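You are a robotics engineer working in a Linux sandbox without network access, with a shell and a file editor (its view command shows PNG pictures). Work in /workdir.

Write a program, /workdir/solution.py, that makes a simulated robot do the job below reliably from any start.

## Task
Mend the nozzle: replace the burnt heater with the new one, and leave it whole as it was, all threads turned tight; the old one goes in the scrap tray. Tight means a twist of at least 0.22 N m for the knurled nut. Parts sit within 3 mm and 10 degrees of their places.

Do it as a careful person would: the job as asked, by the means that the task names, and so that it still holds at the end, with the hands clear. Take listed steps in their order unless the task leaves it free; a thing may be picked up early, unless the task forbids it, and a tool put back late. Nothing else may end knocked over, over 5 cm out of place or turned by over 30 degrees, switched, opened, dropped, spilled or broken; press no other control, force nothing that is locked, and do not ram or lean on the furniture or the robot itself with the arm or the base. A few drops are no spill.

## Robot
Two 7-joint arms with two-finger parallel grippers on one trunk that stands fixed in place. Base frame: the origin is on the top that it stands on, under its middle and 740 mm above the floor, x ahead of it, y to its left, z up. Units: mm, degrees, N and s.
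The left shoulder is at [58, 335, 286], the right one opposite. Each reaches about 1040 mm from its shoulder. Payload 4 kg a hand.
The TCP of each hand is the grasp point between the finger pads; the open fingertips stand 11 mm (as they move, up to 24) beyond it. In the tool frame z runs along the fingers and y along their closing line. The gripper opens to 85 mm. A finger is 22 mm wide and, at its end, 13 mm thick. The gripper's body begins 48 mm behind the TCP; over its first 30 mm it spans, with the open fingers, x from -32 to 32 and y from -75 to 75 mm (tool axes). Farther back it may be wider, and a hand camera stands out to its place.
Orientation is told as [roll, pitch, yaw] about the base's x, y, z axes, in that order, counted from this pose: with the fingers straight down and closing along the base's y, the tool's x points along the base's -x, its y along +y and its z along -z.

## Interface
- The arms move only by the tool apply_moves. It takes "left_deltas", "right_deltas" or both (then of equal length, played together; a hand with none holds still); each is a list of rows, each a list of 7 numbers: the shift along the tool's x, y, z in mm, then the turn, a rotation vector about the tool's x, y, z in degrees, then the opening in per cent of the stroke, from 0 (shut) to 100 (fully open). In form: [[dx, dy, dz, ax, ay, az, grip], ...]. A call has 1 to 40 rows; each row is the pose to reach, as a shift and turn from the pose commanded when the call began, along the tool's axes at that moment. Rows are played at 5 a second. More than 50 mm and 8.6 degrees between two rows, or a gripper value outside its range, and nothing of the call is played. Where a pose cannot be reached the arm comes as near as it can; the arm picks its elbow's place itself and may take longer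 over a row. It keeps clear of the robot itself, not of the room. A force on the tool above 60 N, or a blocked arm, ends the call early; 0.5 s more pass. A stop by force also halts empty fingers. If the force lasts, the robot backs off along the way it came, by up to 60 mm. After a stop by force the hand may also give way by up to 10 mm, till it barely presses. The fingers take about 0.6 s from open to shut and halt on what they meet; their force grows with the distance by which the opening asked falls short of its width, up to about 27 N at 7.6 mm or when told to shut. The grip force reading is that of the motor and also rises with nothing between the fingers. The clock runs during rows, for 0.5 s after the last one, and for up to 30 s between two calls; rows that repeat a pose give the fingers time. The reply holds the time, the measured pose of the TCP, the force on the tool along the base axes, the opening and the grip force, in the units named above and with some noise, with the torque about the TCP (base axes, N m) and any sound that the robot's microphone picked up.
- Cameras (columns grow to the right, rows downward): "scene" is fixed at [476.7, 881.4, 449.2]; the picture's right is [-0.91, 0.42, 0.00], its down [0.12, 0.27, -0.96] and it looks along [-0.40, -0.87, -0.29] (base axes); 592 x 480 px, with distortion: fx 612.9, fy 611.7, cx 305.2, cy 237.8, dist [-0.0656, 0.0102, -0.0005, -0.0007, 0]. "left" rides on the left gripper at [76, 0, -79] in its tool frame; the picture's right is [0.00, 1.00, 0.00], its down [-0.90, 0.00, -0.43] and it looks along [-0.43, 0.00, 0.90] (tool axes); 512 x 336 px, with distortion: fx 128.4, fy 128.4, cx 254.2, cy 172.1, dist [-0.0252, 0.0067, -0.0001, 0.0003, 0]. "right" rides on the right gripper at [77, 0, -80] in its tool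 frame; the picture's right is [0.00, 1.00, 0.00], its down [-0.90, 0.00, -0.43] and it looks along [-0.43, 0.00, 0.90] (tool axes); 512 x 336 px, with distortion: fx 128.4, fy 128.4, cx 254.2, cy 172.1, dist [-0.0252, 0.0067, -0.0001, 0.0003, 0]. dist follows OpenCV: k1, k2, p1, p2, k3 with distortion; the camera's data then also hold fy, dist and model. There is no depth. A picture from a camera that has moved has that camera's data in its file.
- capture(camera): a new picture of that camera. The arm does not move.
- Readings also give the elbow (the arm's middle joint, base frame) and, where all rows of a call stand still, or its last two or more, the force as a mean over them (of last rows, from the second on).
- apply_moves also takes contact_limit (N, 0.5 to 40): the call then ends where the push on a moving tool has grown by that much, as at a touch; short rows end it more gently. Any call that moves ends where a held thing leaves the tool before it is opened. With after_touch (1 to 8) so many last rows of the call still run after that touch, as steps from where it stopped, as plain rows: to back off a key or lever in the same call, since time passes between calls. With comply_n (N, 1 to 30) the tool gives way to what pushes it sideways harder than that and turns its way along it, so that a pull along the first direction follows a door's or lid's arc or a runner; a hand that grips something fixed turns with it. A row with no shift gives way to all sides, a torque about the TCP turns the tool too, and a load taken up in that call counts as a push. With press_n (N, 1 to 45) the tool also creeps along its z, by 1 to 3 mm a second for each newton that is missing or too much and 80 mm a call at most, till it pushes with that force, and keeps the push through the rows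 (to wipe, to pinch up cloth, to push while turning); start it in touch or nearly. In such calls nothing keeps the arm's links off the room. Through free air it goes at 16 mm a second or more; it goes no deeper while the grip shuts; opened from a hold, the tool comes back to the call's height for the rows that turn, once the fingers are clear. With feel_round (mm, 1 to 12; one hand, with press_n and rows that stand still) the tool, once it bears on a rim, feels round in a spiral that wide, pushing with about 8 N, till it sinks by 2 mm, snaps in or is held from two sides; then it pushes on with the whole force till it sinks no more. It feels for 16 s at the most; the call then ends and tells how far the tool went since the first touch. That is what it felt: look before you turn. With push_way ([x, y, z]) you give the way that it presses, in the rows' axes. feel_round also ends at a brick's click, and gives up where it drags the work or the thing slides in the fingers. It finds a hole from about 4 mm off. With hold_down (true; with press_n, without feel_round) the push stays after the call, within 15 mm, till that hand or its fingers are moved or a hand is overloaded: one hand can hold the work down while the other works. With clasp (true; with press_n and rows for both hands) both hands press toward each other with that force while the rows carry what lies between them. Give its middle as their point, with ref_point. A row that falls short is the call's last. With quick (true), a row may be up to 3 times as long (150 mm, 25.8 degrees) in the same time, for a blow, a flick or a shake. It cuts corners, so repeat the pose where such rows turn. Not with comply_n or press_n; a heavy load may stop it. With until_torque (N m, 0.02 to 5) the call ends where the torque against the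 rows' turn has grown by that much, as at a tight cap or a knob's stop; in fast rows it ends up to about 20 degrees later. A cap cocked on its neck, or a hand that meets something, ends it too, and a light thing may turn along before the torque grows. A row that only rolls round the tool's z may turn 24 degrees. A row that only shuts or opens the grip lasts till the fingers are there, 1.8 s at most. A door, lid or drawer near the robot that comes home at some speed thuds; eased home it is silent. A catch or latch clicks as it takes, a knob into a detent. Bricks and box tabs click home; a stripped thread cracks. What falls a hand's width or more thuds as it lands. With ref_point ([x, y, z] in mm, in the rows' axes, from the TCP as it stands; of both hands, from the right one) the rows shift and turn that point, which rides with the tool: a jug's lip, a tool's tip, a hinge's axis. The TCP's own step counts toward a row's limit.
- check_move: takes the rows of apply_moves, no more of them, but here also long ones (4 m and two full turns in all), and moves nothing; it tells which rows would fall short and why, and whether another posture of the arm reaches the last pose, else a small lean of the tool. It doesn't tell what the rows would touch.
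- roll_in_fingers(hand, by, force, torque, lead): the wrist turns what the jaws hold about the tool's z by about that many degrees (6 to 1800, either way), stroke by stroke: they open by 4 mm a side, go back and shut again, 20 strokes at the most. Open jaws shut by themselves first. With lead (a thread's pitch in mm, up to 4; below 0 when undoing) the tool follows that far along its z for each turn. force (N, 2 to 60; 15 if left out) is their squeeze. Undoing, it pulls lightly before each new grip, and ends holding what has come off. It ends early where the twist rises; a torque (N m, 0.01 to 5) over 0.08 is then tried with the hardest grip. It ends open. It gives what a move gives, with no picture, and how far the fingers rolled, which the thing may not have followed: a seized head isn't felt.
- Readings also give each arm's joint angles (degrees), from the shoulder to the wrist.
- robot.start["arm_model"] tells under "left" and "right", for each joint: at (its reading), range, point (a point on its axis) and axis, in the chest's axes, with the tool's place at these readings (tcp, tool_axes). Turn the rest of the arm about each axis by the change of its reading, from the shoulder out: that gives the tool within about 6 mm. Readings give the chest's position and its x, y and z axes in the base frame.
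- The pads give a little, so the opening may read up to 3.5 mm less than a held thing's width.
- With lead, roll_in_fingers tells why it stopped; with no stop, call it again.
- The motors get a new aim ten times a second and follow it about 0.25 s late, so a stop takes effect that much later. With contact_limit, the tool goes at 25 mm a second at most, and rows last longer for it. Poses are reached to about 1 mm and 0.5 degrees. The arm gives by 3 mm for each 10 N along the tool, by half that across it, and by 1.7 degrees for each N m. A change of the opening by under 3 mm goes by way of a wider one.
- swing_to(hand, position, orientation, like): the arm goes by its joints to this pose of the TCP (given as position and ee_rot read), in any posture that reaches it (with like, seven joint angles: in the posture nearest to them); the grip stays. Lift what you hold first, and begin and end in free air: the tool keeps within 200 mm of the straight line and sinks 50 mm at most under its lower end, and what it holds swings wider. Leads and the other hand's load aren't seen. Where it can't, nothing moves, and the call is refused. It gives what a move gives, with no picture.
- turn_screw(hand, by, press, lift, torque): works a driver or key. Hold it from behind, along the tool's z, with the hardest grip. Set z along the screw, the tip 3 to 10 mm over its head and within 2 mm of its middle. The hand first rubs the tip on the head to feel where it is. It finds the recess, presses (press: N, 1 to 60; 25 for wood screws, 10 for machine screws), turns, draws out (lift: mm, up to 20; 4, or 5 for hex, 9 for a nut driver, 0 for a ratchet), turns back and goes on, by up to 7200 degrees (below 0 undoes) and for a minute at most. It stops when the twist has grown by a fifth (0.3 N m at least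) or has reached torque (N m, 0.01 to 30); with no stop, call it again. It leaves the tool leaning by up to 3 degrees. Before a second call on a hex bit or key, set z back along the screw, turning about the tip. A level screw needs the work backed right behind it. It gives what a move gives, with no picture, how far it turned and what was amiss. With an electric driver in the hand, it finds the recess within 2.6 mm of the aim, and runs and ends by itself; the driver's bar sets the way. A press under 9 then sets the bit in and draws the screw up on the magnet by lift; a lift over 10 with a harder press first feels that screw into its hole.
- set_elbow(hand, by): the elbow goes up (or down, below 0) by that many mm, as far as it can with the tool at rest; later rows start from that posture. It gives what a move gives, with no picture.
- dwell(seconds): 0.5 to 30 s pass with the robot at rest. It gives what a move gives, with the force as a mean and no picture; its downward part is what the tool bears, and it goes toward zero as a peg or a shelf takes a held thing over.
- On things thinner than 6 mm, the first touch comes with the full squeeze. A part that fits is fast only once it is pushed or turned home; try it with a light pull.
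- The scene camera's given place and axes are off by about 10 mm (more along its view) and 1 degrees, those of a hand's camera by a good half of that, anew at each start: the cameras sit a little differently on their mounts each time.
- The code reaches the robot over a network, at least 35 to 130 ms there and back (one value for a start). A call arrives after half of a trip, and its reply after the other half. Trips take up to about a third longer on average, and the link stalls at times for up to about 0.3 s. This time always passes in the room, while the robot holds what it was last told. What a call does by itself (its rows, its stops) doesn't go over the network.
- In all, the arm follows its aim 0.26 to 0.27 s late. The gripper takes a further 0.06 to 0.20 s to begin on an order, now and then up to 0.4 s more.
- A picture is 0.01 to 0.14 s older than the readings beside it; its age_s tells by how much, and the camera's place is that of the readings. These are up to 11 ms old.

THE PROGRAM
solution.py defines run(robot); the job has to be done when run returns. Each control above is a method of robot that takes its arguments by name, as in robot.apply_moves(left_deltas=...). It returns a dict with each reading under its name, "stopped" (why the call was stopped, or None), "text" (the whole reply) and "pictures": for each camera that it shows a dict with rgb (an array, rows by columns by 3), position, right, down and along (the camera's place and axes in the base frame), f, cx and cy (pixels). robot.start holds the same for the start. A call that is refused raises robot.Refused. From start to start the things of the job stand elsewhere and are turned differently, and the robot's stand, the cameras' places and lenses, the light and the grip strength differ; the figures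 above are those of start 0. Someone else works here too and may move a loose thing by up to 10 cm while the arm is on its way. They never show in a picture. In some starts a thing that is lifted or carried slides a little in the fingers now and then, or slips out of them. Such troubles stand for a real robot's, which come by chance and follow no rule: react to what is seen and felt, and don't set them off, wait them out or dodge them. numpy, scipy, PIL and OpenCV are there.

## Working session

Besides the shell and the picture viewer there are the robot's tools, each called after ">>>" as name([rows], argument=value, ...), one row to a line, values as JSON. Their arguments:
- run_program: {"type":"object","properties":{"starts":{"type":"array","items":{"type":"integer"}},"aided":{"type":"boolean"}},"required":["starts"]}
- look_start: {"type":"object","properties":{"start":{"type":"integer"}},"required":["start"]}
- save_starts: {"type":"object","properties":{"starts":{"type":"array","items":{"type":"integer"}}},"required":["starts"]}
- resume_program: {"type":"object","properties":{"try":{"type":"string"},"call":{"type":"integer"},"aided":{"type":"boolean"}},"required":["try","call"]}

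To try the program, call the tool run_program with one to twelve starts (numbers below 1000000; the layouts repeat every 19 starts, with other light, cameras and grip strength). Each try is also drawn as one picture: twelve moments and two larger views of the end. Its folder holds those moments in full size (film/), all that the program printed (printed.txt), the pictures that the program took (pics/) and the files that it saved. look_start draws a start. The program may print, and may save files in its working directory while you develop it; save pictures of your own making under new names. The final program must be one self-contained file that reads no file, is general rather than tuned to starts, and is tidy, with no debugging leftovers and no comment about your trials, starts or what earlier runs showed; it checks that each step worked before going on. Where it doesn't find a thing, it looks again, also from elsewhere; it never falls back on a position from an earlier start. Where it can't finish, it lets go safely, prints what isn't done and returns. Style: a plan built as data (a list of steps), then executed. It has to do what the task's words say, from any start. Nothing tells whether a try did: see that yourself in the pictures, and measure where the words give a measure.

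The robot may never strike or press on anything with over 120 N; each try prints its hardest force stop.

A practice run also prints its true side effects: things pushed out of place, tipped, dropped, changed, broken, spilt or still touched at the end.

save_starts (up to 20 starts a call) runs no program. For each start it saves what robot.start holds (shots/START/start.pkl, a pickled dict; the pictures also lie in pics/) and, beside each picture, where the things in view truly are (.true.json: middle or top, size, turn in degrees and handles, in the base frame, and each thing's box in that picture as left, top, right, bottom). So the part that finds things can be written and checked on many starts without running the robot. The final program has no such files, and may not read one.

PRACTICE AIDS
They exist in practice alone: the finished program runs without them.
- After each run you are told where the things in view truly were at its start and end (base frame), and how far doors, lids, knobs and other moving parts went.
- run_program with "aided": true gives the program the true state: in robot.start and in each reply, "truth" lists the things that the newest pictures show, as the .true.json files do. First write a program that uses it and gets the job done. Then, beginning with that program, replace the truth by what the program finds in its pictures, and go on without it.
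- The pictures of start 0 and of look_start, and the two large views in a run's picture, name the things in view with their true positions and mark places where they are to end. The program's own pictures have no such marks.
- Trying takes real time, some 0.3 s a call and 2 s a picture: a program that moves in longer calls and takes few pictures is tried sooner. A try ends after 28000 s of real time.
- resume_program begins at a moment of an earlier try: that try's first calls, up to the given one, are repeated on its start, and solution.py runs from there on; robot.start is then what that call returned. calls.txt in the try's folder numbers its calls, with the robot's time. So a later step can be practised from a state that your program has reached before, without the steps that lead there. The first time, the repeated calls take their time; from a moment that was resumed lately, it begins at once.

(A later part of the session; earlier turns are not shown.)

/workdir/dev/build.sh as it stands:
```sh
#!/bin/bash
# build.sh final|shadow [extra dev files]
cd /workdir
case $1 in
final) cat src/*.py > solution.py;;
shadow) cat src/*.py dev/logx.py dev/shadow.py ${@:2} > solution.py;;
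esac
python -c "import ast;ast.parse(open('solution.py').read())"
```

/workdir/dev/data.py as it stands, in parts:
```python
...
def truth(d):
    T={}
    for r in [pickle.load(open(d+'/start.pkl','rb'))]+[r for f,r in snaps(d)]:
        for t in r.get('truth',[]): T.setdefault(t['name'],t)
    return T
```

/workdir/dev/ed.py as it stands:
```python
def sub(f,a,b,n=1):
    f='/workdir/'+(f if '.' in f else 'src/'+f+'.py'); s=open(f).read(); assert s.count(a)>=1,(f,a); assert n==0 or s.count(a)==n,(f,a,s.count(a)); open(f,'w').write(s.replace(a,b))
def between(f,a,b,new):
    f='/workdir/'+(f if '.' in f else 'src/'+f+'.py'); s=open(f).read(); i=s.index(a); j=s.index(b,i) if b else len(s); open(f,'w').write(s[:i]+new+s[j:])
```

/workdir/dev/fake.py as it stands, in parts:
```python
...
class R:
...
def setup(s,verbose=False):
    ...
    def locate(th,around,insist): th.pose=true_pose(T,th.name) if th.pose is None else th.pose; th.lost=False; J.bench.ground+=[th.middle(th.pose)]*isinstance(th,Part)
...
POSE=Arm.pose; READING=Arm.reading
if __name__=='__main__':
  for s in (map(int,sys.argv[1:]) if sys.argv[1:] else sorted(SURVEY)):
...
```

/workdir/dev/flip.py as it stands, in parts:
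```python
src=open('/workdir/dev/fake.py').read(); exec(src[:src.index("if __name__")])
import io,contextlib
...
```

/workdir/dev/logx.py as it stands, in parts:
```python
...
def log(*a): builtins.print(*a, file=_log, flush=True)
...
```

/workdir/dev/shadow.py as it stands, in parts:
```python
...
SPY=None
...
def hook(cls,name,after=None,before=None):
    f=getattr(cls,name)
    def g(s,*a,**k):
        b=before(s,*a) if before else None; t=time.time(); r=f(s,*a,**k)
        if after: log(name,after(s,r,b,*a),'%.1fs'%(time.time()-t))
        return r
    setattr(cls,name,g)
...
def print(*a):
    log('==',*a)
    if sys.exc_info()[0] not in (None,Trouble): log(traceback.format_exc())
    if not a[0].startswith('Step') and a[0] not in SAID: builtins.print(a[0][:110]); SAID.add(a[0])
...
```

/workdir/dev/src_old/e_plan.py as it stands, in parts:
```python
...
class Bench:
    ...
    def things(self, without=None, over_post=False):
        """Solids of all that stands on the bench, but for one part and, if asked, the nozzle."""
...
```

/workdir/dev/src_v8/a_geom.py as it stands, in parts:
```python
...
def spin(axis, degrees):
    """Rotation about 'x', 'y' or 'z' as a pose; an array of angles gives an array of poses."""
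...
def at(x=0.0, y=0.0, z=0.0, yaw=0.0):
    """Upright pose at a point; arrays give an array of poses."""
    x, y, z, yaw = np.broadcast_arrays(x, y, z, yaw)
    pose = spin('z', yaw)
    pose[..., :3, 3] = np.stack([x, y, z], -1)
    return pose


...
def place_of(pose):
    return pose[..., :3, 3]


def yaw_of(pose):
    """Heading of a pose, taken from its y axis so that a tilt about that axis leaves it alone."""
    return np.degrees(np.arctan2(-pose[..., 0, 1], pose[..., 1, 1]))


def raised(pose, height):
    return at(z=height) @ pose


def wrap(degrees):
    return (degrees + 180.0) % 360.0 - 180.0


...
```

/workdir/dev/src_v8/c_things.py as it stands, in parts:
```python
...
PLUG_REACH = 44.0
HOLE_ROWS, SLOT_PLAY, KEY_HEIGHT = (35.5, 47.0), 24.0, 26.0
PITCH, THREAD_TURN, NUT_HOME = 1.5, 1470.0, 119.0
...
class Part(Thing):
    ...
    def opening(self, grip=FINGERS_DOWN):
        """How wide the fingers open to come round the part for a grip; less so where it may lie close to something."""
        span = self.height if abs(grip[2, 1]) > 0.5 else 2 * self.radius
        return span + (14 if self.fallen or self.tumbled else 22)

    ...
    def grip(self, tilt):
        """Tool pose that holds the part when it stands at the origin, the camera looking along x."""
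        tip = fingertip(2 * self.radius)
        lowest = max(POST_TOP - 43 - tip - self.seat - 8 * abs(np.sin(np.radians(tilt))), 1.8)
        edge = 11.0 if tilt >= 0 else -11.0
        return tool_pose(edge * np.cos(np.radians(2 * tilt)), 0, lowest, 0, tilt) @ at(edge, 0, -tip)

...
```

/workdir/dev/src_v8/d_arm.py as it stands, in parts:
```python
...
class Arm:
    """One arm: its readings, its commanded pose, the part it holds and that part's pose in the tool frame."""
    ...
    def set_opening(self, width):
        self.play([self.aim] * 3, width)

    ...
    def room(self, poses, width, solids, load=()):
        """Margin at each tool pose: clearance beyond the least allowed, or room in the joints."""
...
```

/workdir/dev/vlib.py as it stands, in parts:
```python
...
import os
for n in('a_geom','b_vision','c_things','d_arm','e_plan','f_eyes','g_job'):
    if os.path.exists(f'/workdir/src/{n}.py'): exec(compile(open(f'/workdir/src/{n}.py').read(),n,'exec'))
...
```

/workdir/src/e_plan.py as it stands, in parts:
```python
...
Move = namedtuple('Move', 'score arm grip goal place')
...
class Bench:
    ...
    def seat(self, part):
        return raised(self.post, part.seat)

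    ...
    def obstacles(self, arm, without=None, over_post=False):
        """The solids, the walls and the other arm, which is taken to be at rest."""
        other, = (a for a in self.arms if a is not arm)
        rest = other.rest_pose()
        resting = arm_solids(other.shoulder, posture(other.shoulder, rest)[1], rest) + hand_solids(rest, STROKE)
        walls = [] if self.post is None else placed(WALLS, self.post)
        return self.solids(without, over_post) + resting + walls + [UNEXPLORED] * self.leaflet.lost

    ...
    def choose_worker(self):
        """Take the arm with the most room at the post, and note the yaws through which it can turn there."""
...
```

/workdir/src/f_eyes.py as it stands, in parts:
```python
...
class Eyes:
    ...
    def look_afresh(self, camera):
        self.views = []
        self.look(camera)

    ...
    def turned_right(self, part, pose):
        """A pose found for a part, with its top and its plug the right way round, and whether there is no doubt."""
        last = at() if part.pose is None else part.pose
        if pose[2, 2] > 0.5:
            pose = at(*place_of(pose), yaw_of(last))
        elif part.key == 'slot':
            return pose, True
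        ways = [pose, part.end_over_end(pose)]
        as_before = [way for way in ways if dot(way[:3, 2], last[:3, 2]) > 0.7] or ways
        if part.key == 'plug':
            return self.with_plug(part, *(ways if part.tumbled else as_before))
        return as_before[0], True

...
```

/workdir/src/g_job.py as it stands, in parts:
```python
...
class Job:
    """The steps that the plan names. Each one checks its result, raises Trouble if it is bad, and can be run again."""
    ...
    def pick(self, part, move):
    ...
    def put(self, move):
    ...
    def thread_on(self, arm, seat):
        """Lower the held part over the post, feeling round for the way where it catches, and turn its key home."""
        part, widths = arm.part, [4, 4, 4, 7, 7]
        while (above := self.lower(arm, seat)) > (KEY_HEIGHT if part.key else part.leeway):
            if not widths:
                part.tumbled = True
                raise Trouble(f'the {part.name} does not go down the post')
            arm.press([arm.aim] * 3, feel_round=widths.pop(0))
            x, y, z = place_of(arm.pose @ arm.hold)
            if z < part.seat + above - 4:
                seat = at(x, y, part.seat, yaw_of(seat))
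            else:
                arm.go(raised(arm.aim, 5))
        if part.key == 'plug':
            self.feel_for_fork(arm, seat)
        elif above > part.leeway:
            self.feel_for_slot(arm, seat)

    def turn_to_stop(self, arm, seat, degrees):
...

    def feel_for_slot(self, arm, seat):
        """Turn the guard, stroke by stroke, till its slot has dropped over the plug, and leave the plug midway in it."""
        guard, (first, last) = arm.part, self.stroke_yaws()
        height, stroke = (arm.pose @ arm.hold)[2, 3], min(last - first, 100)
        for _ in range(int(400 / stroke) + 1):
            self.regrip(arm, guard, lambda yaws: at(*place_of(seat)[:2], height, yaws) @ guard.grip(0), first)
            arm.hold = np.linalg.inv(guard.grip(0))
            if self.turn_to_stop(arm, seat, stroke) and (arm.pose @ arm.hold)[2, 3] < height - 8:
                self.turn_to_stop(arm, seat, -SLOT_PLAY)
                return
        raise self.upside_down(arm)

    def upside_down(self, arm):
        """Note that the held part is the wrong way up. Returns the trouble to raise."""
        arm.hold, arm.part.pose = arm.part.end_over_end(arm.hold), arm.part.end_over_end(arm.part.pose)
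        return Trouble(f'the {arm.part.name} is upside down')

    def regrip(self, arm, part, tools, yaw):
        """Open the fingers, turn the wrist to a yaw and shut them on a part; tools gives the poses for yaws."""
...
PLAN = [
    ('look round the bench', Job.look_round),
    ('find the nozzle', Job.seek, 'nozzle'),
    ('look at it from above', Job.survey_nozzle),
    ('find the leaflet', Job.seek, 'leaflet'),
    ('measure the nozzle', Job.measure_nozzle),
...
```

View /tmp/a.png

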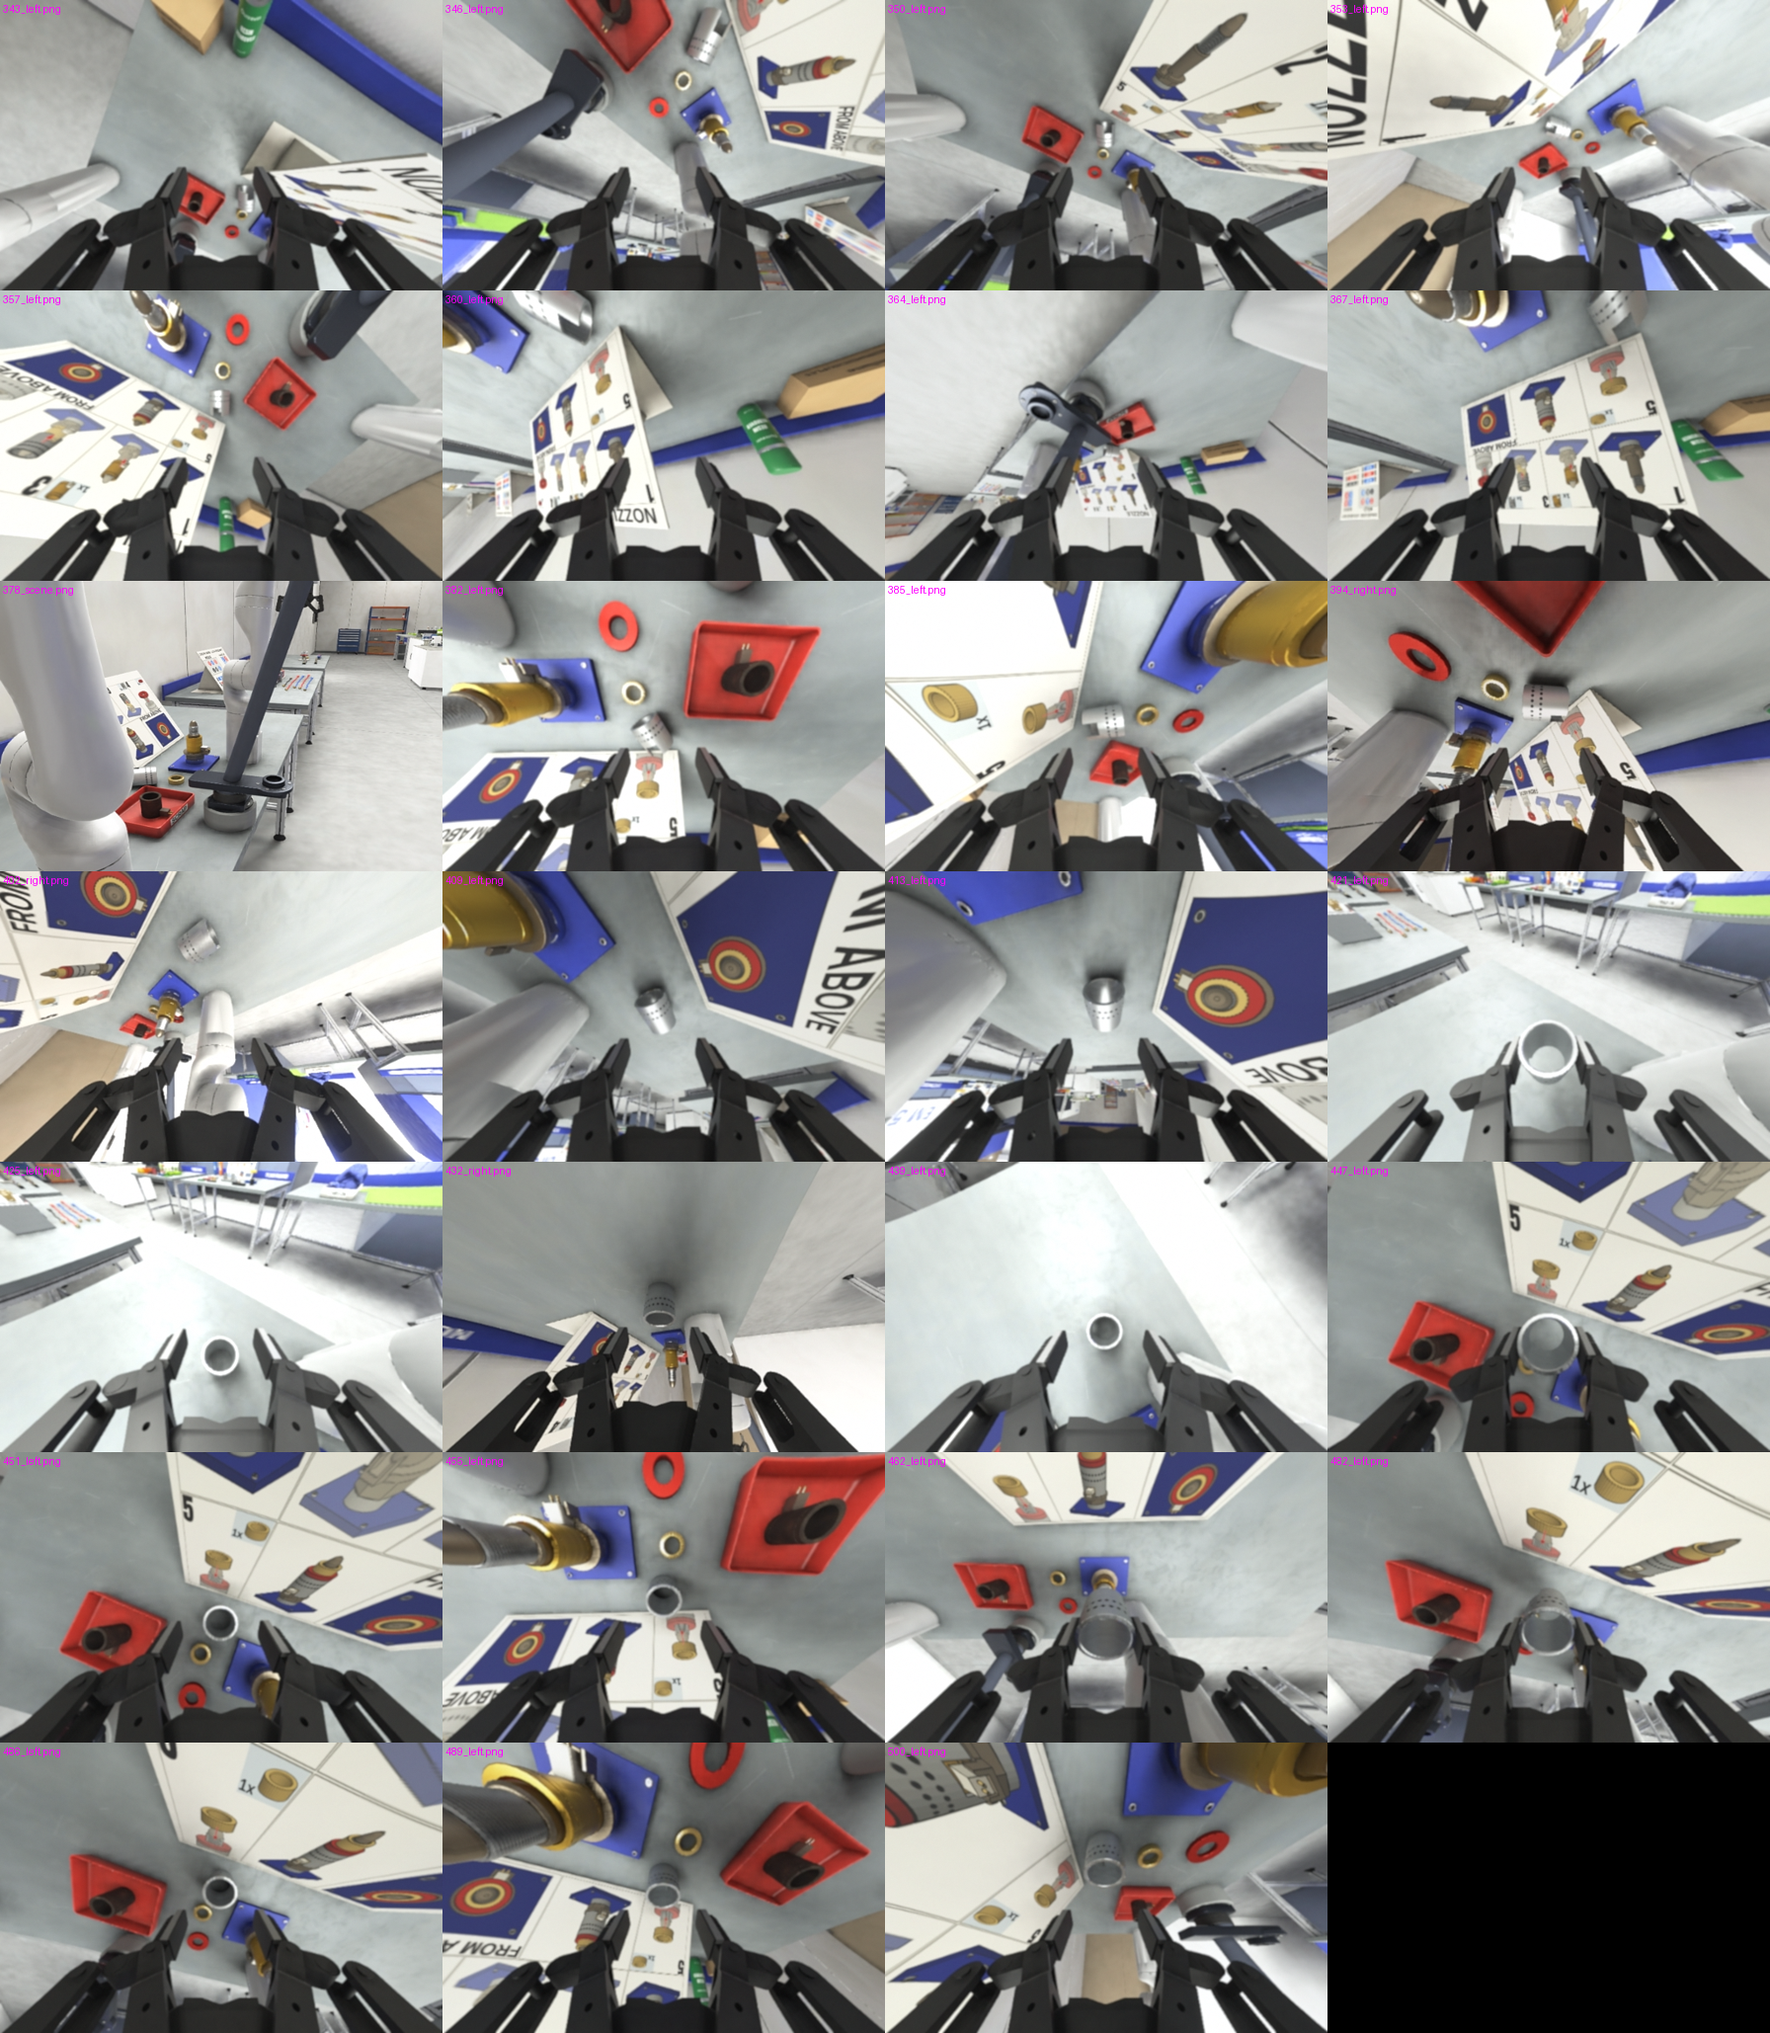

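View /tmp/b.png

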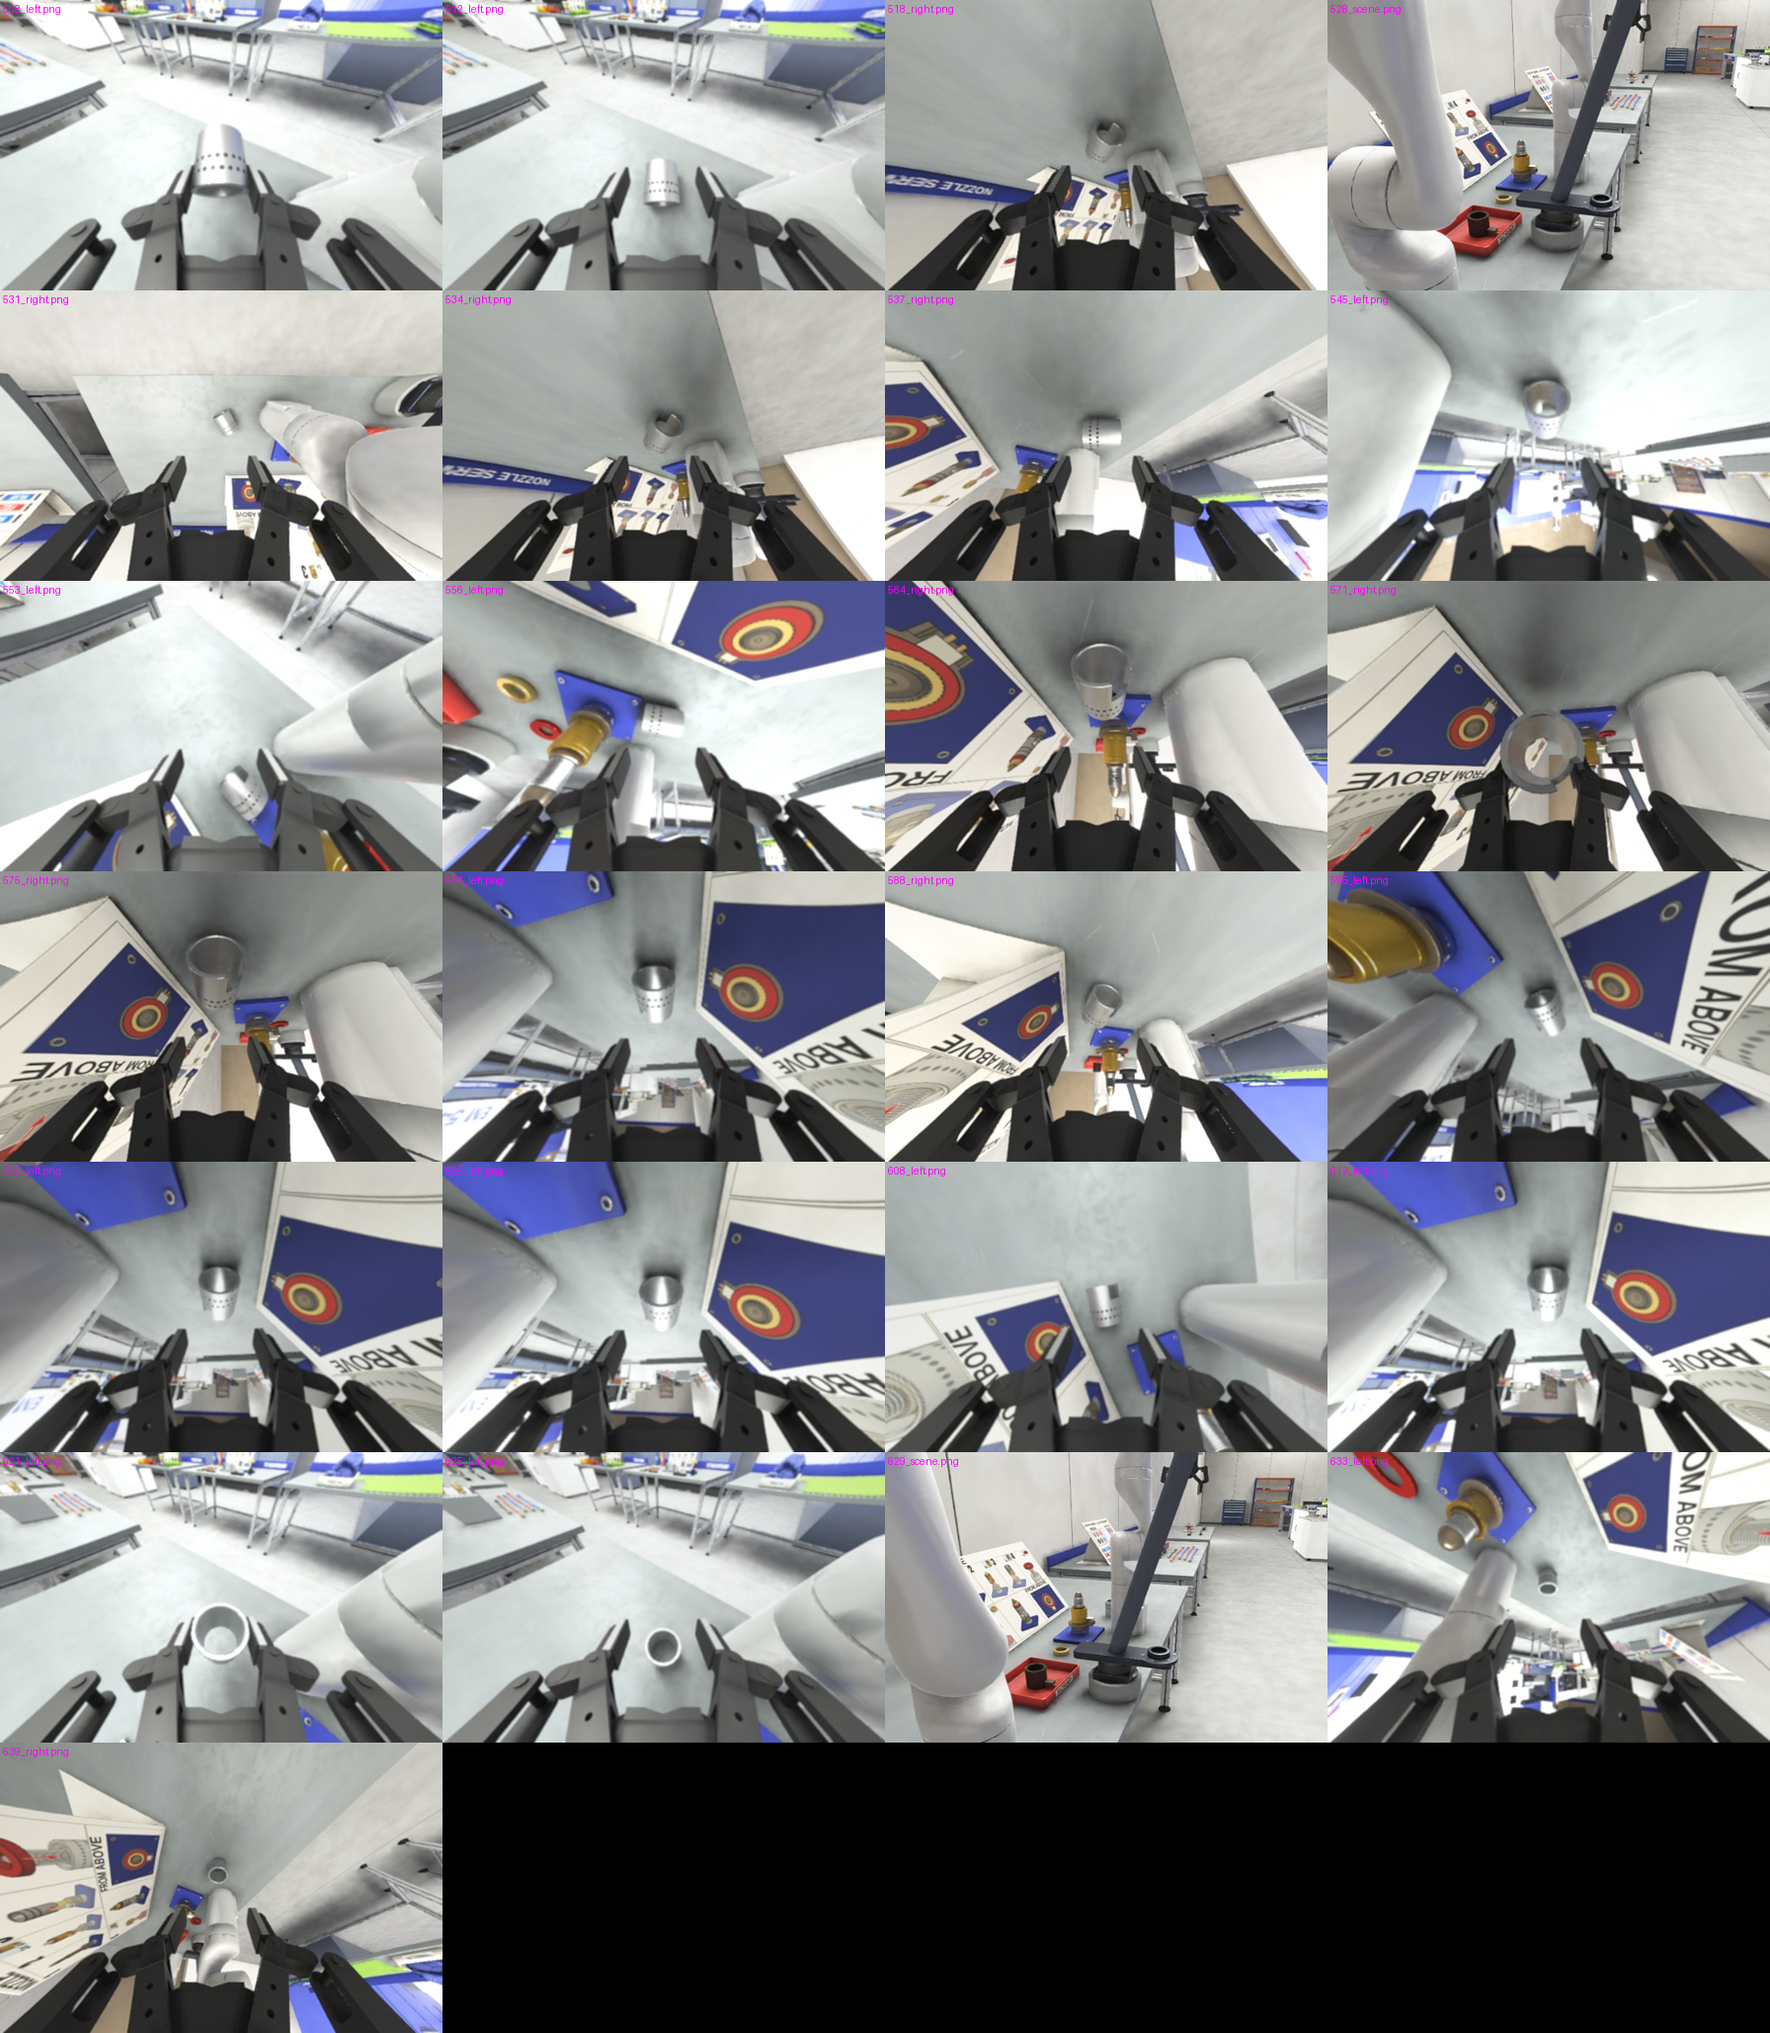

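```bash
cd /workdir && ls runs/052_start240/pics/*.png | sed 's/.*\///; s/.png//' | tr '\n' ' '; python - <<'EOF'
from PIL import Image,ImageDraw
fs=['runs/053_start249/pics/462_left.png','runs/053_start249/pics/482_left.png']
out=Image.new('RGB',(1200,600))
for k,f in enumerate(fs):
    im=Image.open(f).convert('RGB').crop((180,120,330,270)).resize((600,600),Image.BICUBIC); ImageDraw.Draw(im).text((3,3),f,fill=(255,0,255)); out.paste(im,(600*k,0))
out.save('/tmp/a.png')
EOF
echo; awk '{printf "%s:%s:%s ", $1,$2,substr($4,1,3)}' runs/052_start240/calls.txt | cut -d' ' -f190-400; cat dev/res.py | cut -c1-200 | head -40; cat dev/shadow.py | cut -c1-220
```

```text
000_left 000_right 000_scene 004_left 006_left 011_right 013_right 016_right 017_scene 023_right 027_right 031_right 036_right 040_right 044_right 049_right 081_right 086_right 106_right 111_right 131_right 135_right 146_right 151_right 155_right 162_right 173_right 177_right 181_right 189_right 193_right 197_right 204_right 207_right 212_right 220_right 224_right 227_right 232_right 239_right 243_right 247_right 251_right 260_right 264_right 268_right 272_right 279_right 284_right 288_right 295_right 313_right 319_right 323_right 326_right 331_right 338_right 342_right 345_right 350_right 357_right 361_right 365_right 369_right 376_right 380_right 384_right 393_right 396_right 399_right 404_right 411_right 426_right 433_right 440_right 447_right 
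190:455.9:cap 191:469.3:che 192:477.1:app 193:477.1:cap 194:492.2:che 195:498.6:app 196:498.6:che 197:498.7:cap 198:499.9:app 199:503.5:app 200:505.1:app 201:507.0:app 202:507.1:che 203:510.0:app 204:510.1:cap 205:511.0:app 206:515.4:app 207:517.8:app 208:517.8:cap 209:523.7:che 210:528.5:app 211:528.5:cap 212:542.9:che 213:549.9:app 214:549.9:che 215:550.0:cap 216:551.2:app 217:554.8:app 218:556.3:app 219:558.3:app 220:558.4:che 221:565.9:app 222:569.3:set 223:569.4:cap 224:570.4:app 225:574.8:app 226:577.4:app 227:577.4:cap 228:583.7:che 229:591.1:app 230:591.2:cap 231:604.4:che 232:605.8:app 233:605.8:che 234:605.9:cap 235:607.1:app 236:610.7:app 237:612.3:app 238:614.2:app 239:614.3:che 240:616.7:app 241:616.7:cap 242:617.8:app 243:622.3:app 244:624.8:app 245:624.9:cap 246:625.4:che 247:627.5:app 248:627.6:che 249:627.6:cap 250:628.9:app 251:632.5:app 252:634.0:app 253:636.0:app 254:636.1:che 255:643.0:app 256:643.1:cap 257:644.2:app 258:649.1:app 259:655.5:app 260:664.9:app 261:669.1:app 262:671.5:app 263:674.6:app 264:675.9:app 265:678.4:app 266:679.6:app 267:682.3:app 268:683.6:app 269:686.1:app 270:689.5:che 271:694.3:app 272:694.4:cap 273:695.4:app 274:698.5:app 275:700.2:app 276:703.3:che 277:705.6:app 278:705.7:cap 279:706.8:app 280:710.9:app 281:713.3:app 282:713.3:cap 283:720.5:che 284:725.9:app 285:725.9:cap 286:741.0:che 287:743.3:app 288:743.5:che 289:743.5:cap 290:744.9:app 291:748.4:app 292:749.8:app 293:751.8:app 294:752.0:che 295:757.8:app 296:757.9:cap 297:758.9:app 298:763.5:app 299:766.2:app 300:766.3:cap 301:771.6:che 302:777.1:app 303:777.2:cap 304:791.8:che 305:798.8:app 306:799.0:che 307:799.0:cap 308:800.3:app 309:803.9:app 310:805.9:app 311:807.9:app 312:808.2:che 313:814.5:app 314:814.6:cap 315:815.5:app 316:819.8:app 317:822.2:app 318:822.2:cap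 319:827.2:che 320:834.2:app 321:834.3:cap 322:849.1:che 323:854.8:app 324:854.9:che 325:854.9:cap 326:856.1:app 327:859.7:app 328:861.8:app 329:863.8:app 330:863.8:che 331:865.4:app 332:865.4:cap 333:866.5:app 334:871.0:app 335:873.4:app 336:873.5:cap 337:873.8:che 338:875.6:app 339:875.8:che 340:875.8:cap 341:877.0:app 342:880.6:app 343:882.1:app 344:884.1:app 345:884.3:che 346:887.7:app 347:889.5:app 348:889.5:cap 349:895.5:che 350:898.9:app 351:899.0:cap 352:911.7:che 353:917.3:app 354:917.3:cap 355:934.9:che 356:937.1:app 357:937.2:che 358:937.2:cap 359:938.5:app 360:942.0:app 361:943.6:app 362:945.6:app 363:945.6:che 364:950.8:app 365:951.1:cap 366:952.2:app 367:957.2:app 368:962.5:app 369:963.7:app 370:966.3:app 371:967.6:app 372:970.2:app 373:978.1:app 374:983.9:app 375:987.3:app 376:987.5:che 377:990.6:app 378:990.8:che 379:990.8:cap 380:991.9:app 381:995.5:app 382:997.0:app 383:999.0:app 384:999.0:che 385:1001.6:app 386:1001.6:cap 387:1002.5:app 388:1006.5:app 389:1008.9:app 390:1009.0:che 391:1012.0:app 392:1012.0:che 393:1012.1:cap 394:1013.2:app 395:1016.8:app 396:1018.1:app 397:1020.1:app 398:1020.1:che 399:1023.1:app 400:1023.1:cap
import base64
RESUME=pickle.loads(base64.b64decode('gASVihQAAAAAAAB9lCiMBGNhbGyUS0+MBHN0ZXCUSwiMBnRoaW5nc5R9lCiMBm5venpsZZQojARwb3N0lIwWbnVtcHkuX2NvcmUubXVsdGlhcnJheZSMDF9yZWNvbnN0cnVjdJSTlIwFbnVtcHmUjAduZGFycmF5lJ


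TN={'nut':'knurled nut','ring':'clamp ring','guard':'heat guard','burnt heater':'burnt heater','new heater':'heater','scrap tray':'scrap tray','leaflet':'leaflet','nozzle':'knurled nut'}
SPY=None
np.set_printoptions(suppress=True,precision=1,linewidth=200)
def true_pose(t,th):
    if th.name=='scrap tray': return at(*t.get('top',t.get('centre'))[:2],0,t['yaw'])
    if th.name=='leaflet': return at(*t['centre'][:2],0,t['yaw'])@at(0,-96.5,0)
    if th.name=='nozzle': return at(*t['centre'][:2],0,t['yaw']-90)
    return at(*t['centre'],t['yaw']-90)@at(-11.5*(th.key=='plug'),0,-th.height/2)
def err(th,pose):
    t=SPY.truth.get(TN[th.name])
    if pose is None or t is None: return f'{th.name} pose={None if pose is None else np.r_[place_of(pose),yaw_of(pose)]} truth={t}'
    if 20<t.get('tilt',0) or pose[2,2]<0.8: return f'{th.name} FALLEN mid={th.middle(pose)} axis={pose[:3,2].round(2).tolist()} truth={t}'
    P=true_pose(t,th); return f'{th.name} at {place_of(pose)} err {place_of(pose-P)} yaw {wrap(yaw_of(pose)-yaw_of(P)):.1f} tilt {np.degrees(np.arccos(min(pose[2,2],1))):.1f}/{t.get("tilt")}'
def hook(cls,name,after=None,before=None):
    f=getattr(cls,name)
    def g(s,*a,**k):
        b=before(s,*a) if before else None; t=time.time(); r=f(s,*a,**k)
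        if after: log(name,after(s,r,b,*a),'%.1fs'%(time.time()-t))
        return r
    setattr(cls,name,g)
_rating=rating; RAT=[]
def rating(*a,**k):
    r=_rating(*a,**k); RAT.append(round(float(r),2)); return r
def rats():
    r=list(RAT); RAT.clear(); return r
def tag(s,cam):
    B=s.bench; SPY.tag=dict(things={n:(p.place,p.pose,p.lost,getattr(p,'tumbled',0)) for n,p in B.things.items()},mounts=dict(s.mounts),hold={a.name:(a.part.name,a.hold) for a in B.arms if a.part},fresh=not s.views,why=[
import inspect,sys,traceback
hook(Eyes,'look',before=tag)
hook(Eyes,'locate',lambda s,r,b,th,*a:f'{(th.name+' lost') if th.lost else err(th,th.pose)} {th.place} glimpse={r} {rats()}')
hook(Eyes,'confirm',lambda s,r,b,th:f'{r} {err(th,th.pose)} moved {place_of(th.pose-b)} {rats()}',lambda s,th:th.pose)
hook(Eyes,'measure_nozzle',lambda s,r,b,c:f"{err(s.bench.things['nozzle'],s.bench.post)}")
hook(Eyes,'calibrate',lambda s,r,b,c,*a:f"{c} mount {step_between(np.eye(4),s.mounts.get(c,np.eye(4)))} {rats()}")
hook(Eyes,'check_hold',lambda s,r,b,a:f'{err(a.part,a.pose@a.hold)} change {step_between(b,a.hold)} {rats()}',lambda s,a:a.hold.copy())
hook(Eyes,'with_plug',lambda s,r,b,p,*pose:f'{r[1]} {err(p,r[0])}')
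hook(Eyes,'lying_guard',lambda s,r,b,p,a:f'{r[0]:.2f} mid {p.middle(r[1])} axis {r[1][:3,2].round(2).tolist()}')
hook(Job,'feel_for_fork',lambda *a:'ok')
hook(Job,'feel_for_slot',lambda *a:'ok')
hook(Job,'turn_to_stop',lambda s,r,b,a,seat,d:f'{d:.0f} {r} above {(a.pose@a.hold)[2,3]-seat[2,3]:.1f}')
hook(Job,'lower',lambda s,r,b,a,g:f'{a.part.name} above {r:.1f}')
hook(Job,'stroke',lambda s,r,b,*a:f'undone {s.undone:.0f} {bool(r)}')
hook(Bench,'choose_worker',lambda s,r,b:f'{s.worker.name} {s.work_yaws[[0,-1]]}')
for n in('next_move','move_from_hand'): hook(Bench,n,lambda s,r,b,*a:f'{r.arm.name} {r.place} score {r.score:.0f} put {tool_numbers(r.goal@r.grip)}')
def print(*a):
    log('==',*a)
    if sys.exc_info()[0] not in (None,Trouble): log(traceback.format_exc())
    if not a[0].startswith('Step') and a[0] not in SAID: builtins.print(a[0][:110]); SAID.add(a[0])
SAID=set(); RESUME=None; STEP=[0]; STATES=open('states.pkl','wb')
def getstate(J):
    B=J.bench
    return dict(call=SPY.calls,step=STEP[0],things={n:(p.place,p.pose,p.lost,getattr(p,'tumbled',0),getattr(p,'seated',0)) for n,p in B.things.items()},mounts=J.eyes.mounts,worker=B.worker and B.worker.name,yaws=B.work_y
def setstate(J,S):
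    B=J.bench
    for n,v in S['things'].items(): p=B.things[n]; p.place,p.pose,p.lost,p.tumbled,p.seated=(*v,v[0]=='post')[:5]
    J.eyes.mounts=S['mounts']; B.work_yaws=S['yaws']; J.undone=S['nut']
    for a in J.arms:
        if a.name==S['worker']: B.worker=a
        if a.name in S['arms']: a.aim,a.opening,n,a.hold=S['arms'][a.name]; a.part=B.things.get(n)
def prelude(J): pass
_init=Job.__init__
def init(J,robot):
    _init(J,robot); SPY.onstate=lambda:(pickle.dump(getstate(J),STATES),STATES.flush())
    if RESUME: setstate(J,RESUME); SPY.calls=RESUME['call']; J.recover(); prelude(J)
Job.__init__=init
_attempt=attempt
def attempt(job,step,arguments,tries):
    k=[i for i,p in enumerate(PLAN) if p[1] is step and list(p[2:])==list(arguments)][0]; STEP[0]=k
    if RESUME and k<RESUME['step']: return True
    return _attempt(job,step,arguments,tries)
_run=run
def run(robot):
    global SPY
    if RESUME:
        for k,v in RESUME['start'].items(): robot.start.setdefault(k,v)
    SPY=Spy(robot)
    try: _run(SPY)
    except SystemExit: pass
    except Exception:
        log(traceback.format_exc()); builtins.print(traceback.format_exc()[-400:])
```

View /tmp/a.png

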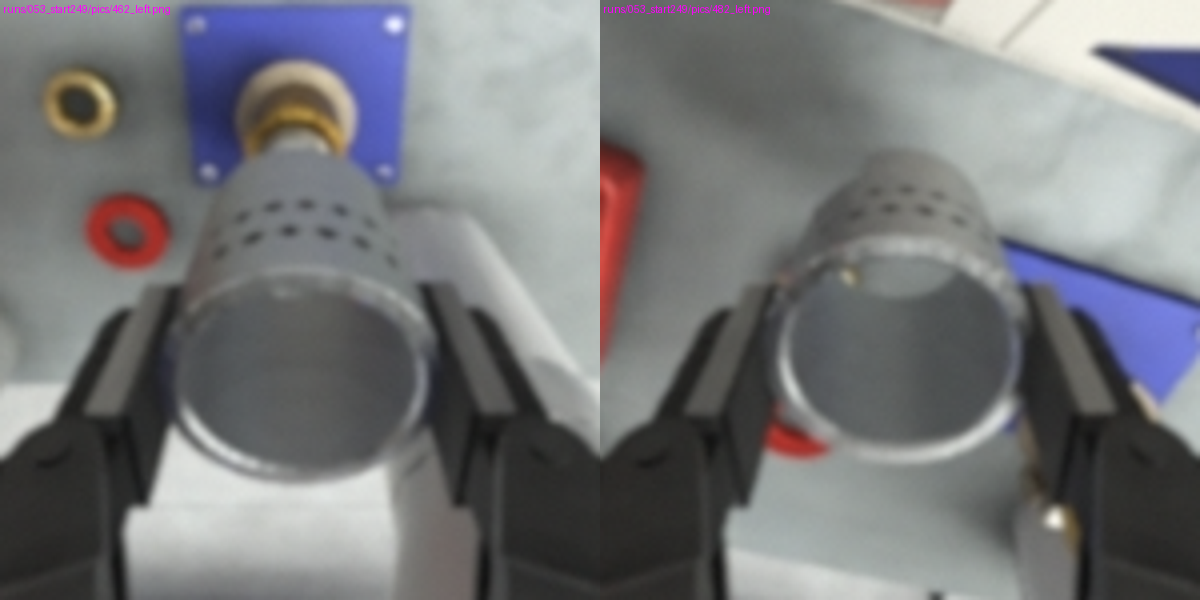

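```bash
cd /workdir && export OMP_NUM_THREADS=1 && cp -r src dev/src_v9 && cat > dev/t.py <<'EOF'
exec(open('/workdir/dev/ed.py').read())
sub('g_job',"""        elif above > part.leeway:
            self.feel_for_slot(arm, seat)
""","""        elif part.key == 'slot':
            self.feel_for_slot(arm, seat, above)
""")
between('g_job',"    def feel_for_slot(","    def upside_down(",'''    def turn_guard(self, arm, seat, degrees):
        """Turn the guard in short strokes, between which it is free to drop. Returns how far, up to a stop."""
        def tools(yaws):
            return at(*place_of(seat), yaws) @ arm.part.grip(0)

        turned = 0.0
        for stroke in np.diff(np.linspace(0, degrees, int(abs(degrees) / 36) + 2)):
            yaws = self.bench.work_yaws.mean() + np.linspace(-stroke / 2, stroke / 2, 18)
            self.regrip(arm, arm.part, tools, yaws[0])
            stopped = arm.play(tools(yaws[1:]), until_torque=0.25)
            turned += wrap(yaw_of(arm.pose) - yaws[0])
            if stopped:
                break
        return turned

    def feel_for_slot(self, arm, seat, above):
        """Turn the guard till its slot has dropped over the plug and stops it both ways, and leave it midway."""
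        arm.set_opening(arm.part.opening())
        arm.hold = np.linalg.inv(raised(arm.part.grip(0), -above))
        for _ in range(4):
            if self.turn_guard(arm, seat, 420) > 400:
                break
            play = -self.turn_guard(arm, seat, -70)
            if abs(play - SLOT_PLAY) < 15:
                self.turn_guard(arm, seat, play / 2)
                return
        raise self.upside_down(arm)

''')
sub('c_things',"(35.5, 47.0), 24.0, 26.0","(35.5, 47.0), 48.0, 26.0")
EOF
python dev/t.py && cat > dev/p9.py <<'EOF'

def gt(J):
    J.eyes.look_afresh(J.bench.worker.name); t=SPY.truth.get('heat guard'); h=SPY.truth.get('burnt heater')
    return t and f"guard {t['centre']} yaw {wrap(t['yaw']-90-yaw_of(J.bench.post)):.0f} tilt {t.get('tilt')} heater {h and round(wrap(h['yaw']-90-yaw_of(J.bench.post)))}"
hook(Job,'turn_guard',lambda s,r,b,a,seat,d:f'{d:.0f} -> {r:.1f} '+str(gt(s)))
def trial(J,d):
    B=J.bench; g=B.things['guard']; arm=B.worker; mid=B.work_yaws.mean(); log('TRIAL',d,gt(J))
    g.pose=B.seat(g); g.place='post'
    J.pick(g,Move(0,arm,spin('z',mid-d/2-yaw_of(g.pose))@g.grip(0),g.pose,'post'))
    arm.hold=arm.hold@at(yaw=-d)
    J.put(Move(0,arm,np.linalg.inv(arm.hold),B.seat(g),'post')); log('END',d,gt(J))
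PLAN[9:]=[('t%d'%d,trial,d) for d in (-60,12,-27,60)]+[('w',Job.withdraw)]
PATIENCE=1
EOF
cat > dev/t.py <<'EOF'
src=open('/workdir/dev/fake.py').read(); exec(src[:src.index("if __name__")])
import io,contextlib
for s in sorted(SURVEY):
    Arm.pose=POSE; J,r=setup(s); B=J.bench
    for n in ('nozzle','leaflet','scrap tray'): J.eyes.locate(B.things[n],None,0)
    B.choose_worker(); g=B.things['guard']; y=B.work_yaws.mean()+np.array([-35,-18,0,18,35])
    print(s,B.work_yaws[[0,-1]],B.worker.room(at(*place_of(B.seat(g)),y)@g.grip(0),74,B.obstacles(B.worker,g,True)))
EOF
python dev/t.py; bash dev/build.sh shadow dev/p9.py
```

```text
0 [130. 390.] [43. 56. 53. 41. 33.]
1 [330. 590.] [58. 61. 75. 83. 80.]
2 [160. 240.] [22. 30. 24. 22. 24.]
3 [160. 240.] [22. 30. 24. 22. 25.]
4 [330. 590.] [58. 61. 75. 83. 80.]
5 [330. 590.] [58. 61. 75. 83. 80.]
6 [130. 390.] [67. 63. 50. 42. 43.]
7 [130. 390.] [71. 71. 65. 51. 38.]
8 [120. 200.] [25. 22. 24. 30. 23.]
9 [120. 200.] [24. 22. 24. 30. 22.]
10 [130. 390.] [43. 56. 53. 41. 33.]
11 [330. 590.] [37. 50. 64. 71. 71.]
12 [140. 400.] [47. 35. 31. 31. 38.]
13 [120. 260.] [42. 31. 19. 15. 18.]
14 [160. 240.] [22. 30. 24. 22. 24.]
15 [330. 590.] [37. 50. 64. 71. 71.]
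16 [130. 390.] [25. 30. 32. 34. 22.]
17 [330. 590.] [37. 50. 64. 71. 71.]
18 [340. 600.] [58. 61. 55. 57. 65.]
```

>>> run_program(starts=[250,247], aided=true)

```text
start 250: the program ran to its end; ended at 748 s after 302 calls; force stops 0; side effects: none; picture: runs/054_start250/film.png
truly, at the start (base frame, mm): heater middle [40.0, -173.0, 25.0], turned -24.0 degrees; heat guard middle [170.0, -250.0, 80.0], turned -90.0 degrees; clamp ring middle [170.0, -250.0, 115.0], turned -90.0 degrees; knurled nut middle [170.0, -250.0, 126.0], turned -90.0 degrees; burnt heater middle [158.0, -250.0, 75.0], turned -90.0 degrees; scrap tray top [150.0, 30.0, 4.0], turned -93.0 degrees; leaflet middle [442.0, -266.0, 133.0], turned -99.0 degrees
truly, at the end (base frame, mm): heater middle [40.0, -173.0, 25.0], turned -24.0 degrees; heat guard middle [170.0, -250.0, 80.0], turned -88.0 degrees; clamp ring middle [266.0, -155.0, 5.0], turned -90.0 degrees; knurled nut middle [278.0, -250.0, 8.0], turned -77.0 degrees; burnt heater middle [158.0, -250.0, 75.0], turned -92.0 degrees; scrap tray top [150.0, 30.0, 4.0], turned -93.0 degrees
The nozzle is mended.

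start 247: the program ran to its end; ended at 601 s after 234 calls; force stops 0; side effects: none; picture: runs/054_start247/film.png
truly, at the start (base frame, mm): heater middle [176.0, 265.0, 25.0], turned -102.0 degrees; heat guard middle [80.0, 100.0, 80.0], turned 90.0 degrees; clamp ring middle [80.0, 100.0, 115.0], turned 90.0 degrees; knurled nut middle [80.0, 100.0, 126.0], turned 90.0 degrees; burnt heater middle [92.0, 100.0, 75.0], turned 90.0 degrees; scrap tray top [100.0, -180.0, 4.0], turned 87.0 degrees
truly, at the end (base frame, mm): heater middle [176.0, 265.0, 25.0], turned -102.0 degrees; heat guard middle [80.0, 101.0, 80.0], turned 92.0 degrees; clamp ring middle [151.0, 208.0, 5.0], turned 85.0 degrees; burnt heater middle [92.0, 100.0, 75.0], turned 88.0 degrees; scrap tray top [100.0, -180.0, 4.0], turned 87.0 degrees
The nozzle is mended.
```

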